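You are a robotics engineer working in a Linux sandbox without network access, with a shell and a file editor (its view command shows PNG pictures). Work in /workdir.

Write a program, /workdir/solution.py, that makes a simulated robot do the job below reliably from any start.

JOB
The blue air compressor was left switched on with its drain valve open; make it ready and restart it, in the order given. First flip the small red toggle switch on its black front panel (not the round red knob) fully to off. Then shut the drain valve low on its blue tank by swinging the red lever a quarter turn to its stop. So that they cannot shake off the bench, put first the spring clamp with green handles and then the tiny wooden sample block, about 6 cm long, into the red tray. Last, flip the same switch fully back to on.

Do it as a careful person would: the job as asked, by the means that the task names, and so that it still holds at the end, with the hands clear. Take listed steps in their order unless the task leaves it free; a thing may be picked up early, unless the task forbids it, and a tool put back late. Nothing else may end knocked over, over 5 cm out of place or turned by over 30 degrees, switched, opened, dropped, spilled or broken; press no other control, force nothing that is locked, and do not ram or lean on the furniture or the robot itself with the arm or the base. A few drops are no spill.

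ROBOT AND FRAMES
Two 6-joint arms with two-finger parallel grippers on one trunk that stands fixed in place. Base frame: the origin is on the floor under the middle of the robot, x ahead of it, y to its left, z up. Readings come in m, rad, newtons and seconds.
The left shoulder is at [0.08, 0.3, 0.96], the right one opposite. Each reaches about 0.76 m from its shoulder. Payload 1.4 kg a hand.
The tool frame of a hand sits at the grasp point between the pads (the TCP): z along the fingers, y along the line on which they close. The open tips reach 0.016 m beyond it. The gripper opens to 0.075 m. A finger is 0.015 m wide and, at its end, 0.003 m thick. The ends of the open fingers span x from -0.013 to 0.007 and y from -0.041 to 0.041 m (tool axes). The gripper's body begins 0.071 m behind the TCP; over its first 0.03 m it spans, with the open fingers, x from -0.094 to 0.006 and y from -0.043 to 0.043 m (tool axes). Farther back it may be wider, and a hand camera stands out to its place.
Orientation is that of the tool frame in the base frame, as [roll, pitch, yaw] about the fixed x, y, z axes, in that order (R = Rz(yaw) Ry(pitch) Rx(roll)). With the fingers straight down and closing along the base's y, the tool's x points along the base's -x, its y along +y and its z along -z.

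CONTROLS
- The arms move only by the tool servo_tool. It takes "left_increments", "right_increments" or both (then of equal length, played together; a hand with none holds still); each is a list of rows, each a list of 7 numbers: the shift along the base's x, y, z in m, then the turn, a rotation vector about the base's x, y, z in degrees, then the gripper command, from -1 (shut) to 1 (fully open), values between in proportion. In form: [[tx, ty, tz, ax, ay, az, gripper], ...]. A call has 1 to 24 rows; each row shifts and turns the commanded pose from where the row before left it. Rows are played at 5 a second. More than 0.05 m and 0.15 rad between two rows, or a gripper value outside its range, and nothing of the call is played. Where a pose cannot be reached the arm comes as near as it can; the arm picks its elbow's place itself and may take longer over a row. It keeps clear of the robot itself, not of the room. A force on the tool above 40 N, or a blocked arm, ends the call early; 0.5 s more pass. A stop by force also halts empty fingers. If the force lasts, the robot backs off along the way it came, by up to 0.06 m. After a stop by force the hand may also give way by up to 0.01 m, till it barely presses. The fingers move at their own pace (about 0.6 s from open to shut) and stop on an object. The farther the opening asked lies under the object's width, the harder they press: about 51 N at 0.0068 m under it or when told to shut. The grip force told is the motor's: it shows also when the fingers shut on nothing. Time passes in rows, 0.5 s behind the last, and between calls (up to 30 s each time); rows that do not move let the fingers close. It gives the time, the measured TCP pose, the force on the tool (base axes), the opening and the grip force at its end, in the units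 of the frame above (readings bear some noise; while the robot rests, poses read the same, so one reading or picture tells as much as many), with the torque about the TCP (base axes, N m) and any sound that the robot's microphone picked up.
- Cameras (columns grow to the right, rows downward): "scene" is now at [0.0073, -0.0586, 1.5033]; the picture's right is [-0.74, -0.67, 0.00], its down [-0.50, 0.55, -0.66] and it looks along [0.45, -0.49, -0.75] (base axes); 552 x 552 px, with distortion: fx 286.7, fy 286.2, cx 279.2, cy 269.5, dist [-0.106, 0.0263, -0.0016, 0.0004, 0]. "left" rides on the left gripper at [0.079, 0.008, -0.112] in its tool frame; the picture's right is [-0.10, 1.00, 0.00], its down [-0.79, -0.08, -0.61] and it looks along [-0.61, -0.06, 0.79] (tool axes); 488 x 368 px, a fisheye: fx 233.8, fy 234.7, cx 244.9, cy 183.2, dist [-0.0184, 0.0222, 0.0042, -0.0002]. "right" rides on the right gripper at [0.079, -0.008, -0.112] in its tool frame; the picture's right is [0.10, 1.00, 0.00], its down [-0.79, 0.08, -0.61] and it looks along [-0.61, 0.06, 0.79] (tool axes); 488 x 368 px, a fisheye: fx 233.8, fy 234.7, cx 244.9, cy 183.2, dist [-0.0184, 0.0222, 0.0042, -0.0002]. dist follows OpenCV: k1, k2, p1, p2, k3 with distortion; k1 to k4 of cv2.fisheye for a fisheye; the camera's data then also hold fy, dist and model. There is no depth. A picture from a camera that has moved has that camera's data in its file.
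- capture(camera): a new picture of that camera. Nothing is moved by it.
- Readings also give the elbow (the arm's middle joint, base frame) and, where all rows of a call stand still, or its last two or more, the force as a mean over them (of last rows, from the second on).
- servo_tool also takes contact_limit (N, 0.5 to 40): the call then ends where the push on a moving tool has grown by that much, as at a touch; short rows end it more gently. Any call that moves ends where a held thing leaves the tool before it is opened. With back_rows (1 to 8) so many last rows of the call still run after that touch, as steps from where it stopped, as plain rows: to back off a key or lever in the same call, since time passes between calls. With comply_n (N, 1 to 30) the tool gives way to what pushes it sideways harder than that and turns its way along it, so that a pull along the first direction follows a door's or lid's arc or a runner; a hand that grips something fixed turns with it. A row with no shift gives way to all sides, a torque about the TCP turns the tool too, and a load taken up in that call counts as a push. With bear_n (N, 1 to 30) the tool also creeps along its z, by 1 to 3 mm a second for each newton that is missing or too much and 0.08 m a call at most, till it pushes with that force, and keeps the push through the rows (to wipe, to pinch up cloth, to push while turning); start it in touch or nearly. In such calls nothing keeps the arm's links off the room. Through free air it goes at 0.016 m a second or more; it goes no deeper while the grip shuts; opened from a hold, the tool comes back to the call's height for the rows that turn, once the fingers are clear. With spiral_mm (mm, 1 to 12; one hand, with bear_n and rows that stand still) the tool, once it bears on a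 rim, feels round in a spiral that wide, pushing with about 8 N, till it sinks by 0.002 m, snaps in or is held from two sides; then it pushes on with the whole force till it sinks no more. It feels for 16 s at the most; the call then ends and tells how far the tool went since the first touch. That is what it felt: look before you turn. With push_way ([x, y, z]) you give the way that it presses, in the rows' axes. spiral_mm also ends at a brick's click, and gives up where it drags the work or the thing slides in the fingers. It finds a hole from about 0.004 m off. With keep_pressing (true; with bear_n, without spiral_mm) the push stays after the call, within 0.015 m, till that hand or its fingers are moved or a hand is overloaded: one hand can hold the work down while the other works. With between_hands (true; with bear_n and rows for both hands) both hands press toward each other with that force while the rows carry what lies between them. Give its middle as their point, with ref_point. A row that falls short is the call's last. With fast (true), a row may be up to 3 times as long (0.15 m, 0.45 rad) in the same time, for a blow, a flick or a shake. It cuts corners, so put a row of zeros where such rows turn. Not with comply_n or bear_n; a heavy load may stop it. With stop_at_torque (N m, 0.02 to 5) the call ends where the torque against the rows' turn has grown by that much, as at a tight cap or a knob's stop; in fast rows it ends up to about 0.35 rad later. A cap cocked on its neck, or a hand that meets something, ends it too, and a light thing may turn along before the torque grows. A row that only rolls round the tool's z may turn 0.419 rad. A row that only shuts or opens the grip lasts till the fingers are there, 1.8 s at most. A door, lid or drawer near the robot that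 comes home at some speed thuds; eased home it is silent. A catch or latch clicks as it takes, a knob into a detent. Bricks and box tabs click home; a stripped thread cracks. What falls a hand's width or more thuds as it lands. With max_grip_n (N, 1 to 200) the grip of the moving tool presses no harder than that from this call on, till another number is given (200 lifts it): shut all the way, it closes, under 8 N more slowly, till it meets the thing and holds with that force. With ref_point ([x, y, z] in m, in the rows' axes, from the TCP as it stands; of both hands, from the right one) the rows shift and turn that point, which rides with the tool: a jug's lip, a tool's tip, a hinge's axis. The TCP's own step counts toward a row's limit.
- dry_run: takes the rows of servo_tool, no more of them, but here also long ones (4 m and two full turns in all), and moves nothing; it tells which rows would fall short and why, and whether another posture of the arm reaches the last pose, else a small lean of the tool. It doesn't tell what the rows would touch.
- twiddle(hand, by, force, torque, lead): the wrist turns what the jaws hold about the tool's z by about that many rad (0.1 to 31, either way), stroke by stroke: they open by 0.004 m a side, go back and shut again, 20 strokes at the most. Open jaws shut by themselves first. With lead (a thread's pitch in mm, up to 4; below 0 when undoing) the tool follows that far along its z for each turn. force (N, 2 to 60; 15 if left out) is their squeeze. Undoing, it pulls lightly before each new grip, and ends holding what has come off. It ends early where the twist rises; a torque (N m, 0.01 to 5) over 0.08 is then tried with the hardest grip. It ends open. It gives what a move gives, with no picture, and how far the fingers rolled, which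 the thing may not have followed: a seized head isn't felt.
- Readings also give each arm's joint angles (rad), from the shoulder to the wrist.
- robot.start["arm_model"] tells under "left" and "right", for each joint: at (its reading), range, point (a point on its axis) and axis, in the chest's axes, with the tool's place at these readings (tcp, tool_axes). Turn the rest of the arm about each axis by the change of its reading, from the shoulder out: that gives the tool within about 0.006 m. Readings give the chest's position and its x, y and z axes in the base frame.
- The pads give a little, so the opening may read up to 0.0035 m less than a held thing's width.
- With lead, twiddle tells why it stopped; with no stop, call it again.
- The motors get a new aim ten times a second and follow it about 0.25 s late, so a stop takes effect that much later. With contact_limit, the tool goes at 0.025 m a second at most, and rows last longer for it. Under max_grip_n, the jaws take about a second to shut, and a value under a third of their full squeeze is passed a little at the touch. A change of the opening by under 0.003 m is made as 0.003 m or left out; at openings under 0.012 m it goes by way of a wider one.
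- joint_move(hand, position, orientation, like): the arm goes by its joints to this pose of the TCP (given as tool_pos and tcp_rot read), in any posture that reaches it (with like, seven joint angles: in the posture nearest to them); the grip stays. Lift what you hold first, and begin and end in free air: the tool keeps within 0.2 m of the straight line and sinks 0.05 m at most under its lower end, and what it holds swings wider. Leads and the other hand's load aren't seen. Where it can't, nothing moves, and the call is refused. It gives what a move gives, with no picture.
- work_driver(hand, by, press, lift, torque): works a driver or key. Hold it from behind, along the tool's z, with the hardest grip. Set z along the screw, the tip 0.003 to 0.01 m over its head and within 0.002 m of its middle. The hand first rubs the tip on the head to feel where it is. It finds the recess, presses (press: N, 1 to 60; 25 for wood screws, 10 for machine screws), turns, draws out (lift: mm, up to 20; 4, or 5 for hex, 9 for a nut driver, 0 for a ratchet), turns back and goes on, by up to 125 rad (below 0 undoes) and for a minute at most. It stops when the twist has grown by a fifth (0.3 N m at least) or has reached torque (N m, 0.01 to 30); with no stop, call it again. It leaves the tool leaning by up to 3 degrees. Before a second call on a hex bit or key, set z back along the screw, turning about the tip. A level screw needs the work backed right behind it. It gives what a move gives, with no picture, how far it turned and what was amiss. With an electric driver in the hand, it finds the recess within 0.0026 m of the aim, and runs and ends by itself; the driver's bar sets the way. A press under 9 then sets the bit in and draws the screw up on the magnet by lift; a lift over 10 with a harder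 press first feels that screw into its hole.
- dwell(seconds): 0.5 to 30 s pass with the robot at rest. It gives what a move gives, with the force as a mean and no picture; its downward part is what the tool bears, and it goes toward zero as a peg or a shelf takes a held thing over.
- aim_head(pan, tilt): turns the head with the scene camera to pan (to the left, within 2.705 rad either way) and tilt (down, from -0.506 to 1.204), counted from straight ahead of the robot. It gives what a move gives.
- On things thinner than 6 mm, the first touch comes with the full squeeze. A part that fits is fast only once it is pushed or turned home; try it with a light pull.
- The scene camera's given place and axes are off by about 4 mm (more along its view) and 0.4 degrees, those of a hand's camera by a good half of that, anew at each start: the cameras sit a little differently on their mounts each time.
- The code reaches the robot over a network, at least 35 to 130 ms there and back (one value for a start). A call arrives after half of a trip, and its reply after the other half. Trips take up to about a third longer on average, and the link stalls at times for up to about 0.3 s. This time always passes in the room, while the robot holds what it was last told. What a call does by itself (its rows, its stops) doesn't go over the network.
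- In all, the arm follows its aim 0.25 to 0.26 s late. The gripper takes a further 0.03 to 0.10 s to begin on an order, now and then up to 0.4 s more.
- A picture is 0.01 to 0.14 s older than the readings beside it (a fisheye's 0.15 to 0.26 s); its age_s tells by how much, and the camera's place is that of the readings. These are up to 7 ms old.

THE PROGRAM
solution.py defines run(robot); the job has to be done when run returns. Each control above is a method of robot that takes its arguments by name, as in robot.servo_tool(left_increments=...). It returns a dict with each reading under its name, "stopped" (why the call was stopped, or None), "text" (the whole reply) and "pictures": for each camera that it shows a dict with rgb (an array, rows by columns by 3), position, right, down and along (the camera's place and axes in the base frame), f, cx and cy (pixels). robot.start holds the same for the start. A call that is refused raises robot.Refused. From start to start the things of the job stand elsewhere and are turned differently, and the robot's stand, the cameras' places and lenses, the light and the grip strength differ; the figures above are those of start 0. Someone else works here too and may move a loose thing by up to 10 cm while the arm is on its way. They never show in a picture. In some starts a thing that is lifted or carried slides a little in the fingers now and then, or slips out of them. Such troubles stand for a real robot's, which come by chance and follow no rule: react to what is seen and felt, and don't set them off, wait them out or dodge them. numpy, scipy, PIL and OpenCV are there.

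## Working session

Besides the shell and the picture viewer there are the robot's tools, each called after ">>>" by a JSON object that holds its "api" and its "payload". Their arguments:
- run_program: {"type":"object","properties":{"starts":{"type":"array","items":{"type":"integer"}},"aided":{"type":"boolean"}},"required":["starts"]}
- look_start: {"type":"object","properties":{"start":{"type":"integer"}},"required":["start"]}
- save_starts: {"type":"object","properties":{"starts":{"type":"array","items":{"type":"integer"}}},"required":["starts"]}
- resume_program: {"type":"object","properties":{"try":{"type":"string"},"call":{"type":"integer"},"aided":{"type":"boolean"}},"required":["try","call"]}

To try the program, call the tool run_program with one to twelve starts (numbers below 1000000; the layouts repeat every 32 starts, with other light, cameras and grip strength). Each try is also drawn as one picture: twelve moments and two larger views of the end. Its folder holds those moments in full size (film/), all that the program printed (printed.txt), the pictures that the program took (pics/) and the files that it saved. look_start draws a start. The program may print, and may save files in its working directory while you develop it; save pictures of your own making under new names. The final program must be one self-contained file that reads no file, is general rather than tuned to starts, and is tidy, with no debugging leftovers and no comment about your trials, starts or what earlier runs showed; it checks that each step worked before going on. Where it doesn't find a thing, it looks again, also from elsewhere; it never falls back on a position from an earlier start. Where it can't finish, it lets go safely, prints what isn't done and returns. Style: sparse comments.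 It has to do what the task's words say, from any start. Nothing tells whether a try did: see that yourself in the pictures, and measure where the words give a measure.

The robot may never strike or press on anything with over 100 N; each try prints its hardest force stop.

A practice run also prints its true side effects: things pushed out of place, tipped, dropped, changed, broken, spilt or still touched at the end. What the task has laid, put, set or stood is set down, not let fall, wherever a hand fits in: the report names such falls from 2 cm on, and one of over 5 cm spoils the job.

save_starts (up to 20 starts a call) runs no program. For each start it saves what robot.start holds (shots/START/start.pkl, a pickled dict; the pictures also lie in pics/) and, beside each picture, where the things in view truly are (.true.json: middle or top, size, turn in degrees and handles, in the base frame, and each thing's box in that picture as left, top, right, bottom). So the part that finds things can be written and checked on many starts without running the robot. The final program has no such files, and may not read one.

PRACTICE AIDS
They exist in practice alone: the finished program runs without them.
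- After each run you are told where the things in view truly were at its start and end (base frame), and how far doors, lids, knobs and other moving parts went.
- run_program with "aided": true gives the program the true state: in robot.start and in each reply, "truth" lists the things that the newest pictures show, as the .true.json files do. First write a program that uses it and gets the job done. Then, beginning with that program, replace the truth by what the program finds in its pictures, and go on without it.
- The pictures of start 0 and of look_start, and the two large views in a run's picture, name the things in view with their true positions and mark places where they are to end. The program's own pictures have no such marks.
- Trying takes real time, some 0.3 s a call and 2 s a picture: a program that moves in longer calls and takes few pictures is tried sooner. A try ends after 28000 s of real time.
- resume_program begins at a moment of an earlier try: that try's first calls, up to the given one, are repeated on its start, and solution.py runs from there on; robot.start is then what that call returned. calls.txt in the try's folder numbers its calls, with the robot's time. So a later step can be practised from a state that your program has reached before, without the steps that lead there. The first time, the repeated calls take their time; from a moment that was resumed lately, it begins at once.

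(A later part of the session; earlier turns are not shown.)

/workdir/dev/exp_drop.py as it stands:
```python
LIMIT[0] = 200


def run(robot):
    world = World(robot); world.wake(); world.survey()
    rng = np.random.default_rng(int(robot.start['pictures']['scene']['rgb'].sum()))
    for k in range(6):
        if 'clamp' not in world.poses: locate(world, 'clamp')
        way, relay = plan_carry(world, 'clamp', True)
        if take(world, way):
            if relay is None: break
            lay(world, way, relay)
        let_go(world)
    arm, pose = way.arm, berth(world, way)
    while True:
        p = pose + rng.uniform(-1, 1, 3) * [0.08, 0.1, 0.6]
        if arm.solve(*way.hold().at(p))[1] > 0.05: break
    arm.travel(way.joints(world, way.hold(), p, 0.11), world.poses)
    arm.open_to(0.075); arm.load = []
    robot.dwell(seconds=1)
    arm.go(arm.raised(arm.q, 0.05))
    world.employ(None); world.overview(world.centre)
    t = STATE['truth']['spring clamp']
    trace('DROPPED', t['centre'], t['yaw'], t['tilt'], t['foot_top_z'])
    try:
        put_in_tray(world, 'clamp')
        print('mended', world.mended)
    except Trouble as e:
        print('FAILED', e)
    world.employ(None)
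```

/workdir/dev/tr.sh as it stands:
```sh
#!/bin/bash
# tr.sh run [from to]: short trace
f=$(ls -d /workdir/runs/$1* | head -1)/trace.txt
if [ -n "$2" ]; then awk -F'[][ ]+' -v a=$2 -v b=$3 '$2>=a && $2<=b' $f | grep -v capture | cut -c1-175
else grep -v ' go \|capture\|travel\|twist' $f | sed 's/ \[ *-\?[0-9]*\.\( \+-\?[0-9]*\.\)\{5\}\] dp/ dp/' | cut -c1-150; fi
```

>>> {"api": "run_program", "payload": {"starts": [5,6,14,19,22,26,0,9], "aided": true}}

```text
start 5: the program ran to its end; ended at 221 s after 73 calls; force stops 0; side effects: none; picture: runs/022_start5/film.png
truly, at the start (base frame, m): compressor switch middle [0.731, 0.13, 1.064], turned to 24.0 degrees (shut -24.0, open 24.0); tank drain valve middle [0.737, 0.16, 0.951], turned to 90.0 degrees (shut 0.0, open 90.0); spring clamp middle [0.371, 0.266, 0.89], turned -64.0 degrees; reject tray middle [0.558, 0.005, 0.91], turned 90.0 degrees; oak sample middle [0.576, 0.171, 0.889], turned 133.0 degrees; spring clamp handle middle [0.339, 0.241, 0.89], turned to -0.0 degrees (shut 0.0, open 38.0); nailer trigger middle [0.494, -0.265, 0.906], slid to -0.0 (shut 0.0, open 0.006); brad nailer middle [0.537, -0.245, 0.906], turned 90.0 degrees; nailer safety nose middle [0.44, -0.142, 0.906], slid to -0.0 (shut 0.0, open 0.006); newel block middle [0.53, 0.45, 0.924], turned -10.0 degrees; nailer magazine middle [0.56, -0.151, 0.904], slid to 0.0 (shut 0.0, open 0.11); niche back middle [0.43, -0.6, 0.886], turned -93.0 degrees; hinges drawer middle [0.564, 0.543, 0.761], slid to 0.0 (shut 0.0, open 0.328); nailer magazine catch middle [0.625, -0.136, 0.906], turned to -0.0 degrees (shut 0.0, open 14.0); pulls drawer middle [0.564, -0.073, 0.761], slid to 0.0 (shut 0.0, open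 0.328)
truly, at the end (base frame, m): compressor switch middle [0.731, 0.13, 1.064], turned to 23.9 degrees (shut -24.0, open 24.0); tank drain valve middle [0.737, 0.16, 0.951], turned to 90.0 degrees (shut 0.0, open 90.0); spring clamp middle [0.514, 0.021, 0.936], turned -90.0 degrees; reject tray middle [0.558, 0.006, 0.91], turned 90.0 degrees; oak sample middle [0.576, 0.171, 0.889], turned 133.0 degrees; vise jaw middle [0.32, 0.75, 0.955], slid to 0.0493 (shut 0.0, open 0.1); vise screw middle [0.251, 0.718, 0.888], turned to 3547.5 degrees (shut 0.0, open 7200.0); niche back middle [0.43, -0.6, 0.886], turned -93.0 degrees; staple gun lever middle [0.631, -0.654, 1.004], turned to -0.0 degrees (shut 0.0, open 24.0); brad nailer middle [0.537, -0.245, 0.906], turned 90.0 degrees; nailer trigger middle [0.494, -0.265, 0.906], slid to -0.0 (shut 0.0, open 0.006); newel block middle [0.53, 0.45, 0.924], turned -10.0 degrees; staple gun middle [0.63, -0.658, 0.927], turned -100.0 degrees; nailer safety nose middle [0.44, -0.142, 0.906], slid to -0.0 (shut 0.0, open 0.006)
truly, parts that move: compressor switch turns from -24 (shut) to 24 (open) degrees: 24 at the start, 23.9 to 24 on the way, 23.9 at the end; tank drain valve turns from 0 (shut) to 90 (open) degrees: 90 at the start, 90 to 90 on the way, 90 at the end; spring clamp handle turns from 0 (shut) to 38 (open) degrees: -0 at the start, -0 to -0 on the way, -0 at the end; nailer trigger slides from 0 (shut) to 6 (open) mm: -0 at the start, -0 to -0 on the way, -0 at the end; nailer safety nose slides from 0 (shut) to 6 (open) mm: -0 at the start, -0 to -0 on the way, -0 at the end; nailer magazine slides from 0 (shut) to 110 (open) mm: 0 at the start, 0 to 0 on the way, 0 at the end; hinges drawer slides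 from 0 (shut) to 328 (open) mm: 0 at the start, 0 to 0 on the way, 0 at the end; nailer magazine catch turns from 0 (shut) to 14 (open) degrees: -0 at the start, -0 to -0 on the way, -0 at the end
Trying again: the clamp is out of reach
mended {'clamp': np.int64(3), 'block': 0}

start 6: the program ran to its end; ended at 222 s after 85 calls; force stops 0; side effects: pinch clamp was dropped, not set down; spring clamp was let fall 10 cm into its place; picture: runs/022_start6/film.png
truly, at the start (base frame, m): compressor switch middle [0.681, 0.08, 1.064], turned to 24.0 degrees (shut -24.0, open 24.0); tank drain valve middle [0.687, 0.11, 0.951], turned to 90.0 degrees (shut 0.0, open 90.0); spring clamp middle [0.528, 0.253, 0.89], turned -39.0 degrees; reject tray middle [0.508, -0.045, 0.91], turned 90.0 degrees; oak sample middle [0.38, -0.048, 0.889], turned 57.0 degrees; newel block middle [0.48, 0.4, 0.924], turned -10.0 degrees; spring clamp handle middle [0.51, 0.217, 0.89], turned to -0.0 degrees (shut 0.0, open 38.0); niche back middle [0.38, -0.65, 0.886], turned -93.0 degrees; nailer trigger middle [0.444, -0.315, 0.906], slid to -0.0 (shut 0.0, open 0.006); brad nailer middle [0.487, -0.295, 0.906], turned 90.0 degrees; nailer safety nose middle [0.39, -0.192, 0.906], slid to -0.0 (shut 0.0, open 0.006); safety valve ring middle [0.675, 0.27, 1.058], slid to -0.0 (shut 0.0, open 0.008); hinges drawer middle [0.514, 0.493, 0.761], slid to 0.0 (shut 0.0, open 0.328); nailer magazine middle [0.51, -0.201, 0.904], slid to 0.0 (shut 0.0, open 0.11); air regulator knob middle [0.685, 0.17, 1.058], turned to 45.0 degrees (shut -90.0, open 90.0); vise screw middle [0.201, 0.668, 0.888], turned to 3547.5 degrees (shut 0.0, open 7200.0)
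truly, at the end (base frame, m): compressor switch middle [0.681, 0.08, 1.064], turned to 23.9 degrees (shut -24.0, open 24.0); tank drain valve middle [0.687, 0.11, 0.951], turned to 90.0 degrees (shut 0.0, open 90.0); spring clamp middle [0.56, -0.034, 0.894], turned -88.0 degrees; reject tray middle [0.509, -0.045, 0.91], turned 90.0 degrees; oak sample middle [0.38, -0.048, 0.889], turned 57.0 degrees; vise jaw middle [0.27, 0.7, 0.955], slid to 0.0493 (shut 0.0, open 0.1); brad nailer middle [0.487, -0.295, 0.906], turned 90.0 degrees; nailer trigger middle [0.444, -0.315, 0.906], slid to -0.0 (shut 0.0, open 0.006); vise screw middle [0.201, 0.668, 0.888], turned to 3547.5 degrees (shut 0.0, open 7200.0); newel block middle [0.48, 0.4, 0.924], turned -10.0 degrees; nailer safety nose middle [0.39, -0.192, 0.906], slid to -0.0 (shut 0.0, open 0.006); nailer magazine middle [0.51, -0.201, 0.904], slid to 0.0 (shut 0.0, open 0.11); niche back middle [0.38, -0.65, 0.886], turned -93.0 degrees; staple gun lever middle [0.581, -0.704, 1.004], turned to -0.0 degrees (shut 0.0, open 24.0); nailer magazine catch middle [0.575, -0.186, 0.906], turned to -0.0 degrees (shut 0.0, open 14.0); staple gun middle [0.58, -0.708, 0.927], turned -100.0 degrees
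truly, parts that move: compressor switch turns from -24 (shut) to 24 (open) degrees: 24 at the start, 23.9 to 24 on the way, 23.9 at the end; tank drain valve turns from 0 (shut) to 90 (open) degrees: 90 at the start, 90 to 90 on the way, 90 at the end; spring clamp handle turns from 0 (shut) to 38 (open) degrees: -0 at the start, -0 to -0 on the way, -0 at the end; nailer trigger slides from 0 (shut) to 6 (open) mm: -0 at the start, -0 to -0 on the way, -0 at the end; nailer safety nose slides from 0 (shut) to 6 (open) mm: -0 at the start, -0 to -0 on the way, -0 at the end; safety valve ring slides from 0 (shut) to 8 (open) mm: -0 at the start, -0 to -0 on the way, -0 at the end; hinges drawer slides from 0 (shut) to 328 (open) mm: 0 at the start, 0 to 0 on the way, 0 at the end; nailer magazine slides from 0 (shut) to 110 (open) mm: 0 at the start, 0 to 0 on the way, 0 at the end
mended {'clamp': np.int64(2), 'block': 0}

start 14: the program ran to its end; ended at 310 s after 75 calls; force stops 0; side effects: pinch clamp was dropped, not set down; spring clamp was let fall 7 cm into its place; picture: runs/022_start14/film.png
truly, at the start (base frame, m): compressor switch middle [0.731, -0.02, 1.064], turned to 24.0 degrees (shut -24.0, open 24.0); tank drain valve middle [0.737, 0.01, 0.951], turned to 90.0 degrees (shut 0.0, open 90.0); spring clamp middle [0.491, 0.13, 0.89], turned 14.0 degrees; reject tray middle [0.558, -0.145, 0.91], turned 90.0 degrees; oak sample middle [0.392, 0.046, 0.889], turned -131.0 degrees; nailer safety nose middle [0.44, -0.292, 0.906], slid to -0.0 (shut 0.0, open 0.006); nailer trigger middle [0.494, -0.415, 0.906], slid to -0.0 (shut 0.0, open 0.006); brad nailer middle [0.537, -0.395, 0.906], turned 90.0 degrees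; newel block middle [0.53, 0.3, 0.924], turned -10.0 degrees; nailer magazine middle [0.56, -0.301, 0.904], slid to 0.0 (shut 0.0, open 0.11); vise screw middle [0.251, 0.568, 0.888], turned to 3547.5 degrees (shut 0.0, open 7200.0); spring clamp handle middle [0.509, 0.093, 0.89], turned to -0.0 degrees (shut 0.0, open 38.0); pulls drawer middle [0.564, -0.223, 0.761], slid to 0.0 (shut 0.0, open 0.328); hinges drawer middle [0.564, 0.393, 0.761], slid to 0.0 (shut 0.0, open 0.328)
truly, at the end (base frame, m): compressor switch middle [0.731, -0.02, 1.064], turned to 23.9 degrees (shut -24.0, open 24.0); tank drain valve middle [0.737, 0.009, 0.951], turned to 90.0 degrees (shut 0.0, open 90.0); spring clamp middle [0.521, -0.209, 0.95], turned -30.0 degrees; reject tray middle [0.558, -0.145, 0.91], turned 90.0 degrees; oak sample middle [0.392, 0.046, 0.889], turned -131.0 degrees; vise jaw middle [0.32, 0.6, 0.955], slid to 0.0493 (shut 0.0, open 0.1); nailer trigger middle [0.494, -0.415, 0.906], slid to -0.0 (shut 0.0, open 0.006); brad nailer middle [0.537, -0.395, 0.906], turned 90.0 degrees; vise screw middle [0.251, 0.568, 0.888], turned to 3547.5 degrees (shut 0.0, open 7200.0); nailer safety nose middle [0.44, -0.292, 0.906], slid to -0.0 (shut 0.0, open 0.006); spring clamp handle middle [0.509, -0.248, 0.95], turned to -0.0 degrees (shut 0.0, open 38.0); nailer magazine middle [0.56, -0.301, 0.904], slid to 0.0 (shut 0.0, open 0.11); newel block middle [0.53, 0.3, 0.924], turned -10.0 degrees; niche back middle [0.43, -0.75, 0.886], turned -93.0 degrees; nailer magazine catch middle [0.625, -0.286, 0.906], turned to -0.0 degrees (shut 0.0, open 14.0)
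truly, parts that move: compressor switch turns from -24 (shut) to 24 (open) degrees: 24 at the start, 23.9 to 24 on the way, 23.9 at the end; tank drain valve turns from 0 (shut) to 90 (open) degrees: 90 at the start, 90 to 90 on the way, 90 at the end; nailer safety nose slides from 0 (shut) to 6 (open) mm: -0 at the start, -0 to -0 on the way, -0 at the end; nailer trigger slides from 0 (shut) to 6 (open) mm: -0 at the start, -0 to -0 on the way, -0 at the end; nailer magazine slides from 0 (shut) to 110 (open) mm: 0 at the start, 0 to 0 on the way, 0 at the end; vise screw turns from 0 (shut) to 7200 (open) degrees: 3547.5 at the start, 3547.5 to 3547.5 on the way, 3547.5 at the end; spring clamp handle turns from 0 (shut) to 38 (open) degrees: -0 at the start, -0 to -0 on the way, -0 at the end; pulls drawer slides from 0 (shut) to 328 (open) mm: 0 at the start, 0 to 0 on the way, 0 at the end
FAILED the clamp was not found

start 19: the program ran to its end; ended at 215 s after 67 calls; force stops 0; side effects: pinch clamp was dropped, not set down; spring clamp was let fall 8 cm into its place; picture: runs/022_start19/film.png
truly, at the start (base frame, m): compressor switch middle [0.681, -0.02, 1.064], turned to 24.0 degrees (shut -24.0, open 24.0); tank drain valve middle [0.687, 0.01, 0.951], turned to 90.0 degrees (shut 0.0, open 90.0); spring clamp middle [0.456, 0.108, 0.89], turned 47.0 degrees; reject tray middle [0.508, -0.145, 0.91], turned 90.0 degrees; oak sample middle [0.335, -0.146, 0.889], turned -42.0 degrees; newel block middle [0.48, 0.3, 0.924], turned -10.0 degrees; nailer trigger middle [0.444, -0.415, 0.906], slid to -0.0 (shut 0.0, open 0.006); brad nailer middle [0.487, -0.395, 0.906], turned 90.0 degrees; nailer safety nose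 middle [0.39, -0.292, 0.906], slid to -0.0 (shut 0.0, open 0.006); vise jaw middle [0.27, 0.6, 0.955], slid to 0.0493 (shut 0.0, open 0.1); spring clamp handle middle [0.491, 0.087, 0.89], turned to -0.0 degrees (shut 0.0, open 38.0); vise screw middle [0.201, 0.568, 0.888], turned to 3547.5 degrees (shut 0.0, open 7200.0); nailer magazine middle [0.51, -0.301, 0.904], slid to 0.0 (shut 0.0, open 0.11); niche back middle [0.38, -0.75, 0.886], turned -93.0 degrees; hinges drawer middle [0.514, 0.393, 0.761], slid to 0.0 (shut 0.0, open 0.328); safety valve ring middle [0.675, 0.17, 1.058], slid to -0.0 (shut 0.0, open 0.008)
truly, at the end (base frame, m): compressor switch middle [0.681, -0.02, 1.064], turned to 23.9 degrees (shut -24.0, open 24.0); tank drain valve middle [0.687, 0.01, 0.951], turned to 90.0 degrees (shut 0.0, open 90.0); spring clamp middle [0.477, -0.076, 0.928], turned 83.0 degrees; reject tray middle [0.508, -0.145, 0.91], turned 90.0 degrees; oak sample middle [0.335, -0.146, 0.889], turned -42.0 degrees; vise jaw middle [0.27, 0.6, 0.955], slid to 0.0493 (shut 0.0, open 0.1); nailer trigger middle [0.444, -0.415, 0.906], slid to -0.0 (shut 0.0, open 0.006); brad nailer middle [0.487, -0.395, 0.906], turned 90.0 degrees; nailer safety nose middle [0.39, -0.292, 0.906], slid to -0.0 (shut 0.0, open 0.006); vise screw middle [0.201, 0.568, 0.888], turned to 3547.5 degrees (shut 0.0, open 7200.0); newel block middle [0.48, 0.3, 0.924], turned -10.0 degrees; nailer magazine middle [0.51, -0.301, 0.904], slid to 0.0 (shut 0.0, open 0.11); nailer magazine catch middle [0.575, -0.286, 0.906], turned to -0.0 degrees (shut 0.0, open 14.0); niche back middle [0.38, -0.75, 0.886], turned -93.0 degrees; staple gun lever middle [0.581, -0.804, 1.004], turned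 to -0.0 degrees (shut 0.0, open 24.0)
truly, parts that move: compressor switch turns from -24 (shut) to 24 (open) degrees: 24 at the start, 23.9 to 24 on the way, 23.9 at the end; tank drain valve turns from 0 (shut) to 90 (open) degrees: 90 at the start, 90 to 90 on the way, 90 at the end; nailer trigger slides from 0 (shut) to 6 (open) mm: -0 at the start, -0 to -0 on the way, -0 at the end; nailer safety nose slides from 0 (shut) to 6 (open) mm: -0 at the start, -0 to -0 on the way, -0 at the end; vise jaw slides from 0 (shut) to 100 (open) mm: 49.3 at the start, 49.3 to 49.3 on the way, 49.3 at the end; spring clamp handle turns from 0 (shut) to 38 (open) degrees: -0 at the start, -0 to -0 on the way, -0 at the end; vise screw turns from 0 (shut) to 7200 (open) degrees: 3547.5 at the start, 3547.5 to 3547.5 on the way, 3547.5 at the end; nailer magazine slides from 0 (shut) to 110 (open) mm: 0 at the start, 0 to 0 on the way, 0 at the end
mended {'clamp': np.int64(4), 'block': 0}

start 22: the program ran to its end; ended at 149 s after 68 calls; force stops 0; side effects: none; picture: runs/022_start22/film.png
truly, at the start (base frame, m): compressor switch middle [0.731, 0.03, 1.064], turned to 24.0 degrees (shut -24.0, open 24.0); tank drain valve middle [0.737, 0.06, 0.951], turned to 90.0 degrees (shut 0.0, open 90.0); spring clamp middle [0.47, 0.172, 0.89], turned 70.0 degrees; reject tray middle [0.558, -0.095, 0.91], turned 90.0 degrees; oak sample middle [0.411, 0.042, 0.889], turned -19.0 degrees; nailer safety nose middle [0.44, -0.242, 0.906], slid to -0.0 (shut 0.0, open 0.006); brad nailer middle [0.537, -0.345, 0.906], turned 90.0 degrees; newel block middle [0.53, 0.35, 0.924], turned -10.0 degrees; spring clamp handle middle [0.51, 0.167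, 0.89], turned to -0.0 degrees (shut 0.0, open 38.0); nailer magazine middle [0.56, -0.251, 0.904], slid to 0.0 (shut 0.0, open 0.11); pulls drawer middle [0.564, -0.173, 0.761], slid to 0.0 (shut 0.0, open 0.328); hinges drawer middle [0.564, 0.443, 0.761], slid to 0.0 (shut 0.0, open 0.328); nailer magazine catch middle [0.625, -0.236, 0.906], turned to -0.0 degrees (shut 0.0, open 14.0); niche back middle [0.43, -0.7, 0.886], turned -93.0 degrees
truly, at the end (base frame, m): compressor switch middle [0.731, 0.03, 1.064], turned to 23.9 degrees (shut -24.0, open 24.0); tank drain valve middle [0.737, 0.06, 0.951], turned to 90.0 degrees (shut 0.0, open 90.0); spring clamp middle [0.565, -0.102, 0.894], turned 76.0 degrees; reject tray middle [0.558, -0.095, 0.91], turned 90.0 degrees; oak sample middle [0.411, 0.042, 0.889], turned -19.0 degrees; vise jaw middle [0.32, 0.65, 0.955], slid to 0.0493 (shut 0.0, open 0.1); vise screw middle [0.251, 0.618, 0.888], turned to 3547.5 degrees (shut 0.0, open 7200.0); nailer trigger middle [0.494, -0.365, 0.906], slid to -0.0 (shut 0.0, open 0.006); brad nailer middle [0.537, -0.345, 0.906], turned 90.0 degrees; newel block middle [0.53, 0.35, 0.924], turned -10.0 degrees; nailer safety nose middle [0.44, -0.242, 0.906], slid to -0.0 (shut 0.0, open 0.006); niche back middle [0.43, -0.7, 0.886], turned -93.0 degrees; nailer magazine middle [0.56, -0.251, 0.904], slid to 0.0 (shut 0.0, open 0.11); staple gun lever middle [0.631, -0.754, 1.004], turned to -0.0 degrees (shut 0.0, open 24.0); nailer magazine catch middle [0.625, -0.236, 0.906], turned to -0.0 degrees (shut 0.0, open 14.0)
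truly, parts that move: compressor switch turns from -24 (shut) to 24 (open) degrees: 24 at the start, 23.9 to 24 on the way, 23.9 at the end; tank drain valve turns from 0 (shut) to 90 (open) degrees: 90 at the start, 90 to 90 on the way, 90 at the end; nailer safety nose slides from 0 (shut) to 6 (open) mm: -0 at the start, -0 to -0 on the way, -0 at the end; spring clamp handle turns from 0 (shut) to 38 (open) degrees: -0 at the start, -0 to -0 on the way, -0 at the end; nailer magazine slides from 0 (shut) to 110 (open) mm: 0 at the start, 0 to 0 on the way, 0 at the end; pulls drawer slides from 0 (shut) to 328 (open) mm: 0 at the start, 0 to 0 on the way, 0 at the end; hinges drawer slides from 0 (shut) to 328 (open) mm: 0 at the start, 0 to 0 on the way, 0 at the end; nailer magazine catch turns from 0 (shut) to 14 (open) degrees: -0 at the start, -0 to -0 on the way, -0 at the end
mended {'clamp': np.int64(1), 'block': 0}

start 26: the program ran to its end; ended at 299 s after 124 calls; force stops 0; side effects: none; picture: runs/022_start26/film.png
truly, at the start (base frame, m): compressor switch middle [0.731, 0.13, 1.064], turned to 24.0 degrees (shut -24.0, open 24.0); tank drain valve middle [0.737, 0.16, 0.951], turned to 90.0 degrees (shut 0.0, open 90.0); spring clamp middle [0.446, 0.373, 0.89], turned -5.0 degrees; reject tray middle [0.558, 0.005, 0.91], turned 90.0 degrees; oak sample middle [0.524, 0.211, 0.889], turned 58.0 degrees; spring clamp handle middle [0.451, 0.333, 0.89], turned to -0.0 degrees (shut 0.0, open 38.0); nailer trigger middle [0.494, -0.265, 0.906], slid to -0.0 (shut 0.0, open 0.006); brad nailer middle [0.537, -0.245, 0.906], turned 90.0 degrees; nailer safety nose middle [0.44, -0.142, 0.906], slid to -0.0 (shut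 0.0, open 0.006); newel block middle [0.53, 0.45, 0.924], turned -10.0 degrees; nailer magazine middle [0.56, -0.151, 0.904], slid to 0.0 (shut 0.0, open 0.11); niche back middle [0.43, -0.6, 0.886], turned -93.0 degrees; nailer magazine catch middle [0.625, -0.136, 0.906], turned to -0.0 degrees (shut 0.0, open 14.0); pulls drawer middle [0.564, -0.073, 0.761], slid to 0.0 (shut 0.0, open 0.328); hinges drawer middle [0.564, 0.543, 0.761], slid to 0.0 (shut 0.0, open 0.328)
truly, at the end (base frame, m): compressor switch middle [0.731, 0.13, 1.064], turned to 23.9 degrees (shut -24.0, open 24.0); tank drain valve middle [0.737, 0.159, 0.951], turned to 90.0 degrees (shut 0.0, open 90.0); spring clamp middle [0.602, 0.017, 0.894], turned -76.0 degrees; reject tray middle [0.558, 0.005, 0.91], turned 90.0 degrees; oak sample middle [0.524, 0.211, 0.889], turned 58.0 degrees; vise jaw middle [0.32, 0.75, 0.955], slid to 0.0493 (shut 0.0, open 0.1); vise screw middle [0.251, 0.718, 0.888], turned to 3547.5 degrees (shut 0.0, open 7200.0); brad nailer middle [0.537, -0.245, 0.906], turned 90.0 degrees; nailer trigger middle [0.494, -0.265, 0.906], slid to -0.0 (shut 0.0, open 0.006); niche back middle [0.43, -0.6, 0.886], turned -93.0 degrees; staple gun lever middle [0.631, -0.654, 1.004], turned to -0.0 degrees (shut 0.0, open 24.0); newel block middle [0.53, 0.45, 0.924], turned -10.0 degrees; nailer safety nose middle [0.44, -0.142, 0.906], slid to -0.0 (shut 0.0, open 0.006); nailer magazine middle [0.56, -0.151, 0.904], slid to 0.0 (shut 0.0, open 0.11); staple gun middle [0.63, -0.658, 0.927], turned -100.0 degrees
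truly, parts that move: compressor switch turns from -24 (shut) to 24 (open) degrees: 24 at the start, 23.9 to 24 on the way, 23.9 at the end; tank drain valve turns from 0 (shut) to 90 (open) degrees: 90 at the start, 90 to 90 on the way, 90 at the end; spring clamp handle turns from 0 (shut) to 38 (open) degrees: -0 at the start, -0 to -0 on the way, -0 at the end; nailer trigger slides from 0 (shut) to 6 (open) mm: -0 at the start, -0 to -0 on the way, -0 at the end; nailer safety nose slides from 0 (shut) to 6 (open) mm: -0 at the start, -0 to -0 on the way, -0 at the end; nailer magazine slides from 0 (shut) to 110 (open) mm: 0 at the start, 0 to 0 on the way, 0 at the end; nailer magazine catch turns from 0 (shut) to 14 (open) degrees: -0 at the start, -0 to -0 on the way, -0 at the end; pulls drawer slides from 0 (shut) to 328 (open) mm: 0 at the start, 0 to 0 on the way, 0 at the end
mended {'clamp': np.int64(4), 'block': 0}

start 0: the program ran to its end; ended at 152 s after 62 calls; force stops 0; side effects: none; picture: runs/022_start0/film.png
truly, at the start (base frame, m): tank drain valve middle [0.634, -0.621, 0.951], turned to 90.0 degrees (shut 0.0, open 90.0); spring clamp middle [0.391, -0.35, 0.89], turned 75.0 degrees; reject tray middle [0.398, -0.603, 0.91], turned 45.0 degrees; oak sample middle [0.317, -0.47, 0.889], turned 48.0 degrees; spring clamp handle middle [0.432, -0.352, 0.89], turned to -0.0 degrees (shut 0.0, open 38.0); vise screw middle [0.685, 0.118, 0.888], turned to 3547.5 degrees (shut 0.0, open 7200.0); pulls drawer middle [0.347, -0.662, 0.761], slid to 0.0 (shut 0.0, open 0.328); newel block middle [0.693, -0.269, 0.924], turned -55.0 degrees; nailer magazine middle [0.289, -0.714, 0.904], slid to 0.0 (shut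 0.0, open 0.11); vise jaw middle [0.757, 0.092, 0.955], slid to 0.0493 (shut 0.0, open 0.1)
truly, at the end (base frame, m): tank drain valve middle [0.634, -0.621, 0.951], turned to 90.0 degrees (shut 0.0, open 90.0); spring clamp middle [0.36, -0.588, 0.894], turned 76.0 degrees; reject tray middle [0.396, -0.601, 0.91], turned 45.0 degrees; oak sample middle [0.317, -0.47, 0.889], turned 48.0 degrees; nailer safety nose middle [0.211, -0.624, 0.906], slid to -0.0 (shut 0.0, open 0.006); nailer trigger middle [0.162, -0.749, 0.906], slid to -0.0 (shut 0.0, open 0.006); brad nailer middle [0.206, -0.765, 0.906], turned 45.0 degrees; nailer magazine middle [0.289, -0.714, 0.904], slid to 0.0 (shut 0.0, open 0.11); nailer magazine catch middle [0.345, -0.751, 0.906], turned to -0.0 degrees (shut 0.0, open 14.0); spring clamp handle middle [0.4, -0.589, 0.894], turned to -0.0 degrees (shut 0.0, open 38.0); vise screw middle [0.685, 0.118, 0.888], turned to 3547.5 degrees (shut 0.0, open 7200.0)
truly, parts that move: tank drain valve turns from 0 (shut) to 90 (open) degrees: 90 at the start, 90 to 90 on the way, 90 at the end; spring clamp handle turns from 0 (shut) to 38 (open) degrees: -0 at the start, -0 to -0 on the way, -0 at the end; vise screw turns from 0 (shut) to 7200 (open) degrees: 3547.5 at the start, 3547.5 to 3547.5 on the way, 3547.5 at the end; pulls drawer slides from 0 (shut) to 328 (open) mm: 0 at the start, 0 to 0 on the way, 0 at the end; nailer magazine slides from 0 (shut) to 110 (open) mm: 0 at the start, 0 to 0 on the way, 0 at the end; vise jaw slides from 0 (shut) to 100 (open) mm: 49.3 at the start, 49.3 to 49.3 on the way, 49.3 at the end; air regulator knob turns from -90 (shut) to 90 (open) degrees: 45 at the start, 45 to 45 on the way,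 45 at the end; safety valve ring slides from 0 (shut) to 8 (open) mm: -0 at the start, -0 to -0 on the way, -0 at the end
mended {'clamp': np.int64(1), 'block': 0}

start 9: the program ran to its end; ended at 165 s after 66 calls; force stops 0; side effects: none; picture: runs/022_start9/film.png
truly, at the start (base frame, m): compressor switch middle [0.731, -0.07, 1.064], turned to 24.0 degrees (shut -24.0, open 24.0); tank drain valve middle [0.737, -0.04, 0.951], turned to 90.0 degrees (shut 0.0, open 90.0); spring clamp middle [0.495, 0.056, 0.89], turned -124.0 degrees; reject tray middle [0.558, -0.195, 0.91], turned 90.0 degrees; oak sample middle [0.361, -0.164, 0.889], turned -140.0 degrees; vise screw middle [0.251, 0.518, 0.888], turned to 3547.5 degrees (shut 0.0, open 7200.0); newel block middle [0.53, 0.25, 0.924], turned -10.0 degrees; brad nailer middle [0.537, -0.445, 0.906], turned 90.0 degrees; nailer magazine middle [0.56, -0.351, 0.904], slid to 0.0 (shut 0.0, open 0.11); vise jaw middle [0.32, 0.55, 0.955], slid to 0.0493 (shut 0.0, open 0.1); spring clamp handle middle [0.458, 0.071, 0.89], turned to -0.0 degrees (shut 0.0, open 38.0); pulls drawer middle [0.564, -0.273, 0.761], slid to 0.0 (shut 0.0, open 0.328); hinges drawer middle [0.564, 0.343, 0.761], slid to 0.0 (shut 0.0, open 0.328)
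truly, at the end (base frame, m): compressor switch middle [0.731, -0.07, 1.064], turned to 23.9 degrees (shut -24.0, open 24.0); tank drain valve middle [0.737, -0.04, 0.951], turned to 90.0 degrees (shut 0.0, open 90.0); spring clamp middle [0.505, -0.209, 0.894], turned 105.0 degrees; reject tray middle [0.558, -0.194, 0.91], turned 90.0 degrees; oak sample middle [0.361, -0.164, 0.889], turned -140.0 degrees; vise jaw middle [0.32, 0.55, 0.955], slid to 0.0493 (shut 0.0, open 0.1); nailer trigger middle [0.494, -0.465, 0.906], slid to -0.0 (shut 0.0, open 0.006); brad nailer middle [0.537, -0.445, 0.906], turned 90.0 degrees; nailer safety nose middle [0.44, -0.342, 0.906], slid to -0.0 (shut 0.0, open 0.006); vise screw middle [0.251, 0.518, 0.888], turned to 3547.5 degrees (shut 0.0, open 7200.0); newel block middle [0.53, 0.25, 0.924], turned -10.0 degrees; nailer magazine middle [0.56, -0.351, 0.904], slid to 0.0 (shut 0.0, open 0.11); nailer magazine catch middle [0.625, -0.336, 0.906], turned to -0.0 degrees (shut 0.0, open 14.0); niche back middle [0.43, -0.8, 0.886], turned -93.0 degrees
truly, parts that move: compressor switch turns from -24 (shut) to 24 (open) degrees: 24 at the start, 23.9 to 24 on the way, 23.9 at the end; tank drain valve turns from 0 (shut) to 90 (open) degrees: 90 at the start, 90 to 90 on the way, 90 at the end; vise screw turns from 0 (shut) to 7200 (open) degrees: 3547.5 at the start, 3547.5 to 3547.5 on the way, 3547.5 at the end; nailer magazine slides from 0 (shut) to 110 (open) mm: 0 at the start, 0 to 0 on the way, 0 at the end; vise jaw slides from 0 (shut) to 100 (open) mm: 49.3 at the start, 49.3 to 49.3 on the way, 49.3 at the end; spring clamp handle turns from 0 (shut) to 38 (open) degrees: -0 at the start, -0 to -0 on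 the way, -0 at the end; pulls drawer slides from 0 (shut) to 328 (open) mm: 0 at the start, 0 to 0 on the way, 0 at the end; hinges drawer slides from 0 (shut) to 328 (open) mm: 0 at the start, 0 to 0 on the way, 0 at the end
mended {'clamp': np.int64(1), 'block': 0}
```

```bash
cd /workdir; for s in 5 6 14 19 26; do echo "== $s"; dev/tr.sh 022_start$s | grep -v "spot timber\|spot tray\|spot block\|berth\|lookout" | sed 's/ dp \[[^]]*\]//' | cut -c1-135; done
```

```text
== 5
[ 10  20.0] spot clamp [0.92 0.92 0.   0.  ] off -6 1 -1
[ 10  20.0] carry clamp left cost 4.82 pick 1.88 lay 2.94 (best 2.22) lean -24 tilt 0 width 0.009  
[ 13  41.8] look clamp left 1.06 []  marks 6 change [ 3. -2.  1.] off -3 -1 -0
[ 16  45.6] look clamp left 1.02 []  marks 5 change [-3. -1.  0.] off -6 -2 0
[ 20  50.3] gripped clamp 0.0101 [-0.  0.  2.] [ 2.6 -0.8  0.7]
[ 21  52.5] lifted clamp 0.0101
[ 29  69.5] DROPPED [0.562, 0.065, 0.936] -31.0 90 [0.901, 0.971]
[ 32  71.7] spot clamp [0.53 0.53 0.   0.  ] off -18 40 -2
[ 36 107.5] look clamp left 0.80 [ 8. 85. 44.]  marks 6 change [ 34. -15.   3.] off 16 25 1
[ 36 107.5] carry clamp left cost 10.74 pick 3.62 lay inf (best 2.94) lean 40 tilt 0 width 0.009  RELAY
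[ 40 135.3] look clamp left 0.81 []  marks 6 change [ 18.   7. -11.] off 34 32 -10
[ 44 156.3] look clamp left 0.87 [] EDGE marks 6 change [-11. -22.  10.] off 23 10 0
[ 44 156.3] carry clamp left cost 3.21 pick 0.51 lay 2.69 (best 2.45) lean -32 tilt 0 width 0.016  
[ 47 170.0] look clamp left 0.67 [] EDGE marks 6 change [-13.   6.  -0.] off 11 16 0
[ 50 178.0] look clamp left 0.68 [] EDGE marks 6 change [-3.  2.  1.] off 7 19 1
[ 57 189.9] gripped clamp 0.0192 [0. 1. 3.] [-4.8  2.9 -0.6]
[ 58 191.8] lifted clamp 0.0192
[ 61 199.3] look tray left 1.14 []  marks 0 change [ 0. -0. -0.] off -4 -0 0
[ 67 210.4] down 0.0192 [ 0. -1. -1.] [ 7.3 -3.4  4.2]
[ 72 215.4] look clamp left 0.92 [] EDGE marks 6 change [ 2.  4. -0.] off 19 2 -0
== 6
[ 10  19.4] spot clamp [0.89 0.   0.   0.  ] off 12 -5 -1
[ 10  19.4] carry clamp left cost 4.45 pick 1.88 lay 2.57 (best 2.56) lean -24 tilt 0 width 0.009  
[ 13  41.4] look clamp left 1.06 []  marks 6 change [-3.  1. -0.] off 9 -4 -1
[ 16  44.1] look clamp left 1.04 []  marks 6 change [-1.  0.  0.] off 9 -3 -1
[ 20  48.6] gripped clamp 0.0098 [-0.  0. -2.] [-1.9 -0.6 -0.9]
[ 21  50.5] lifted clamp 0.0098
[ 23  58.8]    ! servo_tool {'heard': 'thud'} None
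[ 30  70.0] DROPPED [0.543, -0.038, 0.894] -94.0 0 [0.884, 0.904]
[ 33  72.2] spot clamp [0.65 0.62 0.62 0.  ] off 11 -3 -6
[ 37 107.2] look clamp right 1.07 []  marks 6 change [-3.  3.  5.] off 8 -1 -1
[ 37 107.2] carry clamp right cost 3.79 pick 0.79 lay 3.00 (best 2.81) lean -32 tilt 0 width 0.041  
[ 40 117.3] look clamp right 1.12 []  marks 6 change [-1.  1.  1.] off 7 0 0
[ 43 120.2] look clamp right 1.12 []  marks 6 change [-2. -2.  0.] off 4 -1 1
[ 50 128.1] gripped clamp 0.0415 [0. 1. 4.] [5.  0.9 2.9]
[ 51 130.2]    ! servo_tool {'stopped in row 6 (right hand)': 'the held thing left the tool; the commanded pose is now the measured one
[ 51 130.2] STOPPED stopped in row 6 (right hand): the held thing left the tool; the commanded pose is now the measured one
[ 51 130.2] lifted clamp 0.0
[ 56 138.4] spot clamp [0.56 0.   0.   0.  ] off -34 -2 37
[ 59 171.2] look clamp right 0.89 []  marks 6 change [ 42.   2. -37.] off 8 1 -1
[ 59 171.2] carry clamp right cost 3.83 pick 1.13 lay 2.70 (best 2.51) lean -32 tilt 0 width 0.041  
[ 62 183.3] look clamp right 1.12 []  marks 6 change [-2. -1.  1.] off 6 -0 0
[ 65 186.2] look clamp right 1.08 []  marks 0 change [1. 2. 0.] off 7 2 1
[ 71 193.6] gripped clamp 0.0415 [-0.  1.  5.] [-5.4 -2.2  0.7]
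[ 72 195.6] lifted clamp 0.0415
[ 75 201.3] look tray right 1.15 []  marks 0 change [ 0. -0.  1.] off 8 -4 0
[ 79 210.1] down 0.0415 [ 1. -0. -1.] [3.7 1.3 0.6]
[ 84 216.5] look clamp right 1.08 []  marks 6 change [6. 0. 2.] off 5 -1 0
== 14
[ 11  23.0] spot clamp [0.89 0.   0.   0.  ] off -7 -6 -0
[ 11  23.0] carry clamp right cost 2.79 pick 1.88 lay 0.91 (best 0.65) lean -24 tilt 0 width 0.009  
[ 14  46.9] look clamp right 1.08 []  marks 6 change [ 2.  2. -1.] off -5 -4 -1
[ 17  50.0] look clamp right 1.04 []  marks 6 change [ 1. -0. -1.] off -4 -4 -2
[ 25  60.0] gripped clamp 0.0101 [1. 0. 1.] [3.4 2.8 0.4]
[ 26  62.0] lifted clamp 0.0101
[ 34  78.1] DROPPED [0.521, -0.209, 0.95] -30.0 0 [0.94, 0.96]
[ 37  80.5] spot clamp [0. 0. 0. 0.] 
[ 40 110.8] spot clamp [0. 0. 0. 0.] 
[ 43 139.2] spot clamp [0. 0. 0. 0.] 
[ 47 174.1] look clamp NOT SEEN 0.18
[ 50 189.8] look clamp NOT SEEN 0.19
[ 53 203.3] look clamp NOT SEEN 0.14
[ 58 226.8] look clamp NOT SEEN 0.16
[ 61 241.9] look clamp NOT SEEN 0.53
[ 67 267.8] look clamp NOT SEEN 0.53
[ 73 292.6] look clamp NOT SEEN 0.15
== 19
[  9  18.1] spot clamp [0.93 0.   0.   0.  ] off 3 -1 0
[  9  18.1] carry clamp right cost 2.69 pick 1.88 lay 0.81 (best 0.55) lean -24 tilt 0 width 0.009  
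[ 12  44.6] look clamp right 1.07 []  marks 6 change [-1.  2.  0.] off 2 1 0
[ 15  48.0] look clamp right 1.00 []  marks 6 change [-0. -1. -0.] off 2 0 0
[ 21  54.5] gripped clamp 0.0102 [-0.  1. -1.] [-5.4 -5.7 -1. ]
[ 22  56.5] lifted clamp 0.0102
[ 30  74.0] DROPPED [0.477, -0.076, 0.928] 83.0 26 [0.886, 0.97]
[ 33  76.2] spot clamp [0.57 0.55 0.   0.  ] off 19 4 -4
[ 37 112.5] look clamp left 1.10 [-27.  -1.  31.]  marks 6 change [-16.  -2.   5.] off 3 2 1
[ 37 112.5] carry clamp right cost 4.63 pick 0.32 lay 4.31 (best 3.14) lean 0 tilt 0 width 0.041  
[ 42 138.2] look clamp right 1.04 [-24. -11.  34.]  marks 6 change [ 2.  7. -1.] off 5 9 -0
[ 45 141.5] look clamp right 1.15 [-24.   3.  31.]  marks 5 change [ 1.  2. -1.] off 6 10 -1
[ 45 141.5] carry clamp right cost 5.07 pick 1.99 lay 3.08 (best 3.08) lean -16 tilt 0 width 0.009  
[ 49 155.4] look clamp right 1.10 [-23.  -9.  32.]  marks 0 change [ 1. -3. -0.] off 7 7 -1
[ 52 158.5] look clamp right 0.66 []  marks 6 change [ 17. -13.  -2.] off 23 -5 -3
[ 52 158.5] carry clamp right cost 6.50 pick 1.78 lay 4.72 (best 3.37) lean -16 tilt 0 width 0.009  
[ 56 179.0] look clamp NOT SEEN 0.54
[ 59 188.4] look clamp right 0.97 []  marks 5 change [-4.  5.  4.] off 19 -0 1
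[ 59 188.4] carry clamp right cost 6.30 pick 1.78 lay 4.52 (best 3.26) lean -16 tilt 0 width 0.009  
[ 62 197.9] look clamp NOT SEEN 0.57
[ 65 207.8] look clamp right 0.91 []  marks 5 change [-6.  2.  1.] off 13 2 2
== 26
[ 11  22.7] spot clamp [0.94 0.   0.   0.  ] off -1 7 -0
[ 11  22.7] carry clamp left cost 4.80 pick 2.20 lay 2.60 (best 1.22) lean -32 tilt 0 width 0.009  
[ 14  43.4] look clamp left 1.07 []  marks 6 change [-1. -6.  1.] off -2 1 1
[ 17  46.9] look clamp left 1.02 []  marks 6 change [ 0. -1.  0.] off -2 -0 1
[ 22  52.4] gripped clamp 0.0099 [-0.  0. -1.] [-2.6 -1.3 -0.4]
[ 23  54.4] lifted clamp 0.0099
[ 25  63.1]    ! servo_tool {'heard': 'thud'} None
[ 31  73.7] DROPPED [0.564, 0.04, 0.894] -98.0 0 [0.884, 0.904]
[ 34  75.9] spot clamp [0.63 0.   0.   0.  ] off -30 -1 -22
[ 38 111.0] look clamp right 0.94 []  marks 6 change [36.  4. 21.] off 6 3 -1
[ 38 111.0] carry clamp left cost 7.68 pick 3.03 lay 4.65 (best 4.65) lean -24 tilt 0 width 0.009  
[ 43 130.1] look clamp left 0.93 []  marks 6 change [-2.  6.  0.] off 4 9 -0
[ 46 134.0] look clamp NOT SEEN 0.15
[ 49 142.6] look clamp left 0.94 []  marks 6 change [0. 0. 0.] off 4 9 0
[ 49 142.6] carry clamp left cost 8.28 pick 4.62 lay 3.66 (best 3.66) lean -24 tilt 0 width 0.009  
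[ 52 149.4] look clamp left 0.92 []  marks 6 change [0. 0. 0.] off 4 9 0
[ 52 149.4] carry clamp left cost 8.76 pick 1.46 lay inf (best 3.63) lean -24 tilt 0 width 0.041  RELAY
[ 55 155.9] look clamp left 0.88 []  marks 6 change [1. 0. 0.] off 5 10 0
[ 58 159.1] look clamp left 0.83 []  marks 0 change [-0. -6.  1.] off 5 4 1
[ 66 172.9] gripped clamp 0.0422 [ 0. -1.  4.] [ 2.9 -0.9  0.6]
[ 67 174.9]    ! servo_tool {'stopped in row 6 (left hand)': 'the held thing left the tool; the commanded pose is now the measured one'
[ 67 174.9] STOPPED stopped in row 6 (left hand): the held thing left the tool; the commanded pose is now the measured one
[ 67 174.9] lifted clamp 0.0
[ 73 184.6] spot clamp [0.78 0.66 0.   0.  ] off -31 -2 -22
[ 77 212.7] look clamp left 0.88 []  marks 6 change [35. 10. 21.] off 5 8 -1
[ 77 212.7] carry clamp left cost 7.16 pick 2.51 lay 4.65 (best 4.65) lean -24 tilt 0 width 0.009  
[ 80 222.0] look clamp left 0.92 []  marks 6 change [0. 1. 0.] off 5 9 -0
[ 86 229.3] look clamp NOT SEEN 0.37
[ 89 237.3] look clamp left 0.92 []  marks 6 change [0. 0. 0.] off 5 9 0
[ 93 242.2] look clamp NOT SEEN 0.59
[105 260.3] gripped clamp 0.0095 [-0.  0.  6.] [-7.2  2.  -0.2]
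[106 262.3] lifted clamp 0.0095
[109 268.2] look tray left 1.01 []  marks 5 change [2. 3. 1.] off 5 6 1
[118 281.9] down 0.0095 [-0. -1.  2.] [ 4.4 -2.   4.9]
[123 287.9] look clamp left 0.71 []  marks 6 change [ 4. -4. -0.] off 6 8 1
```

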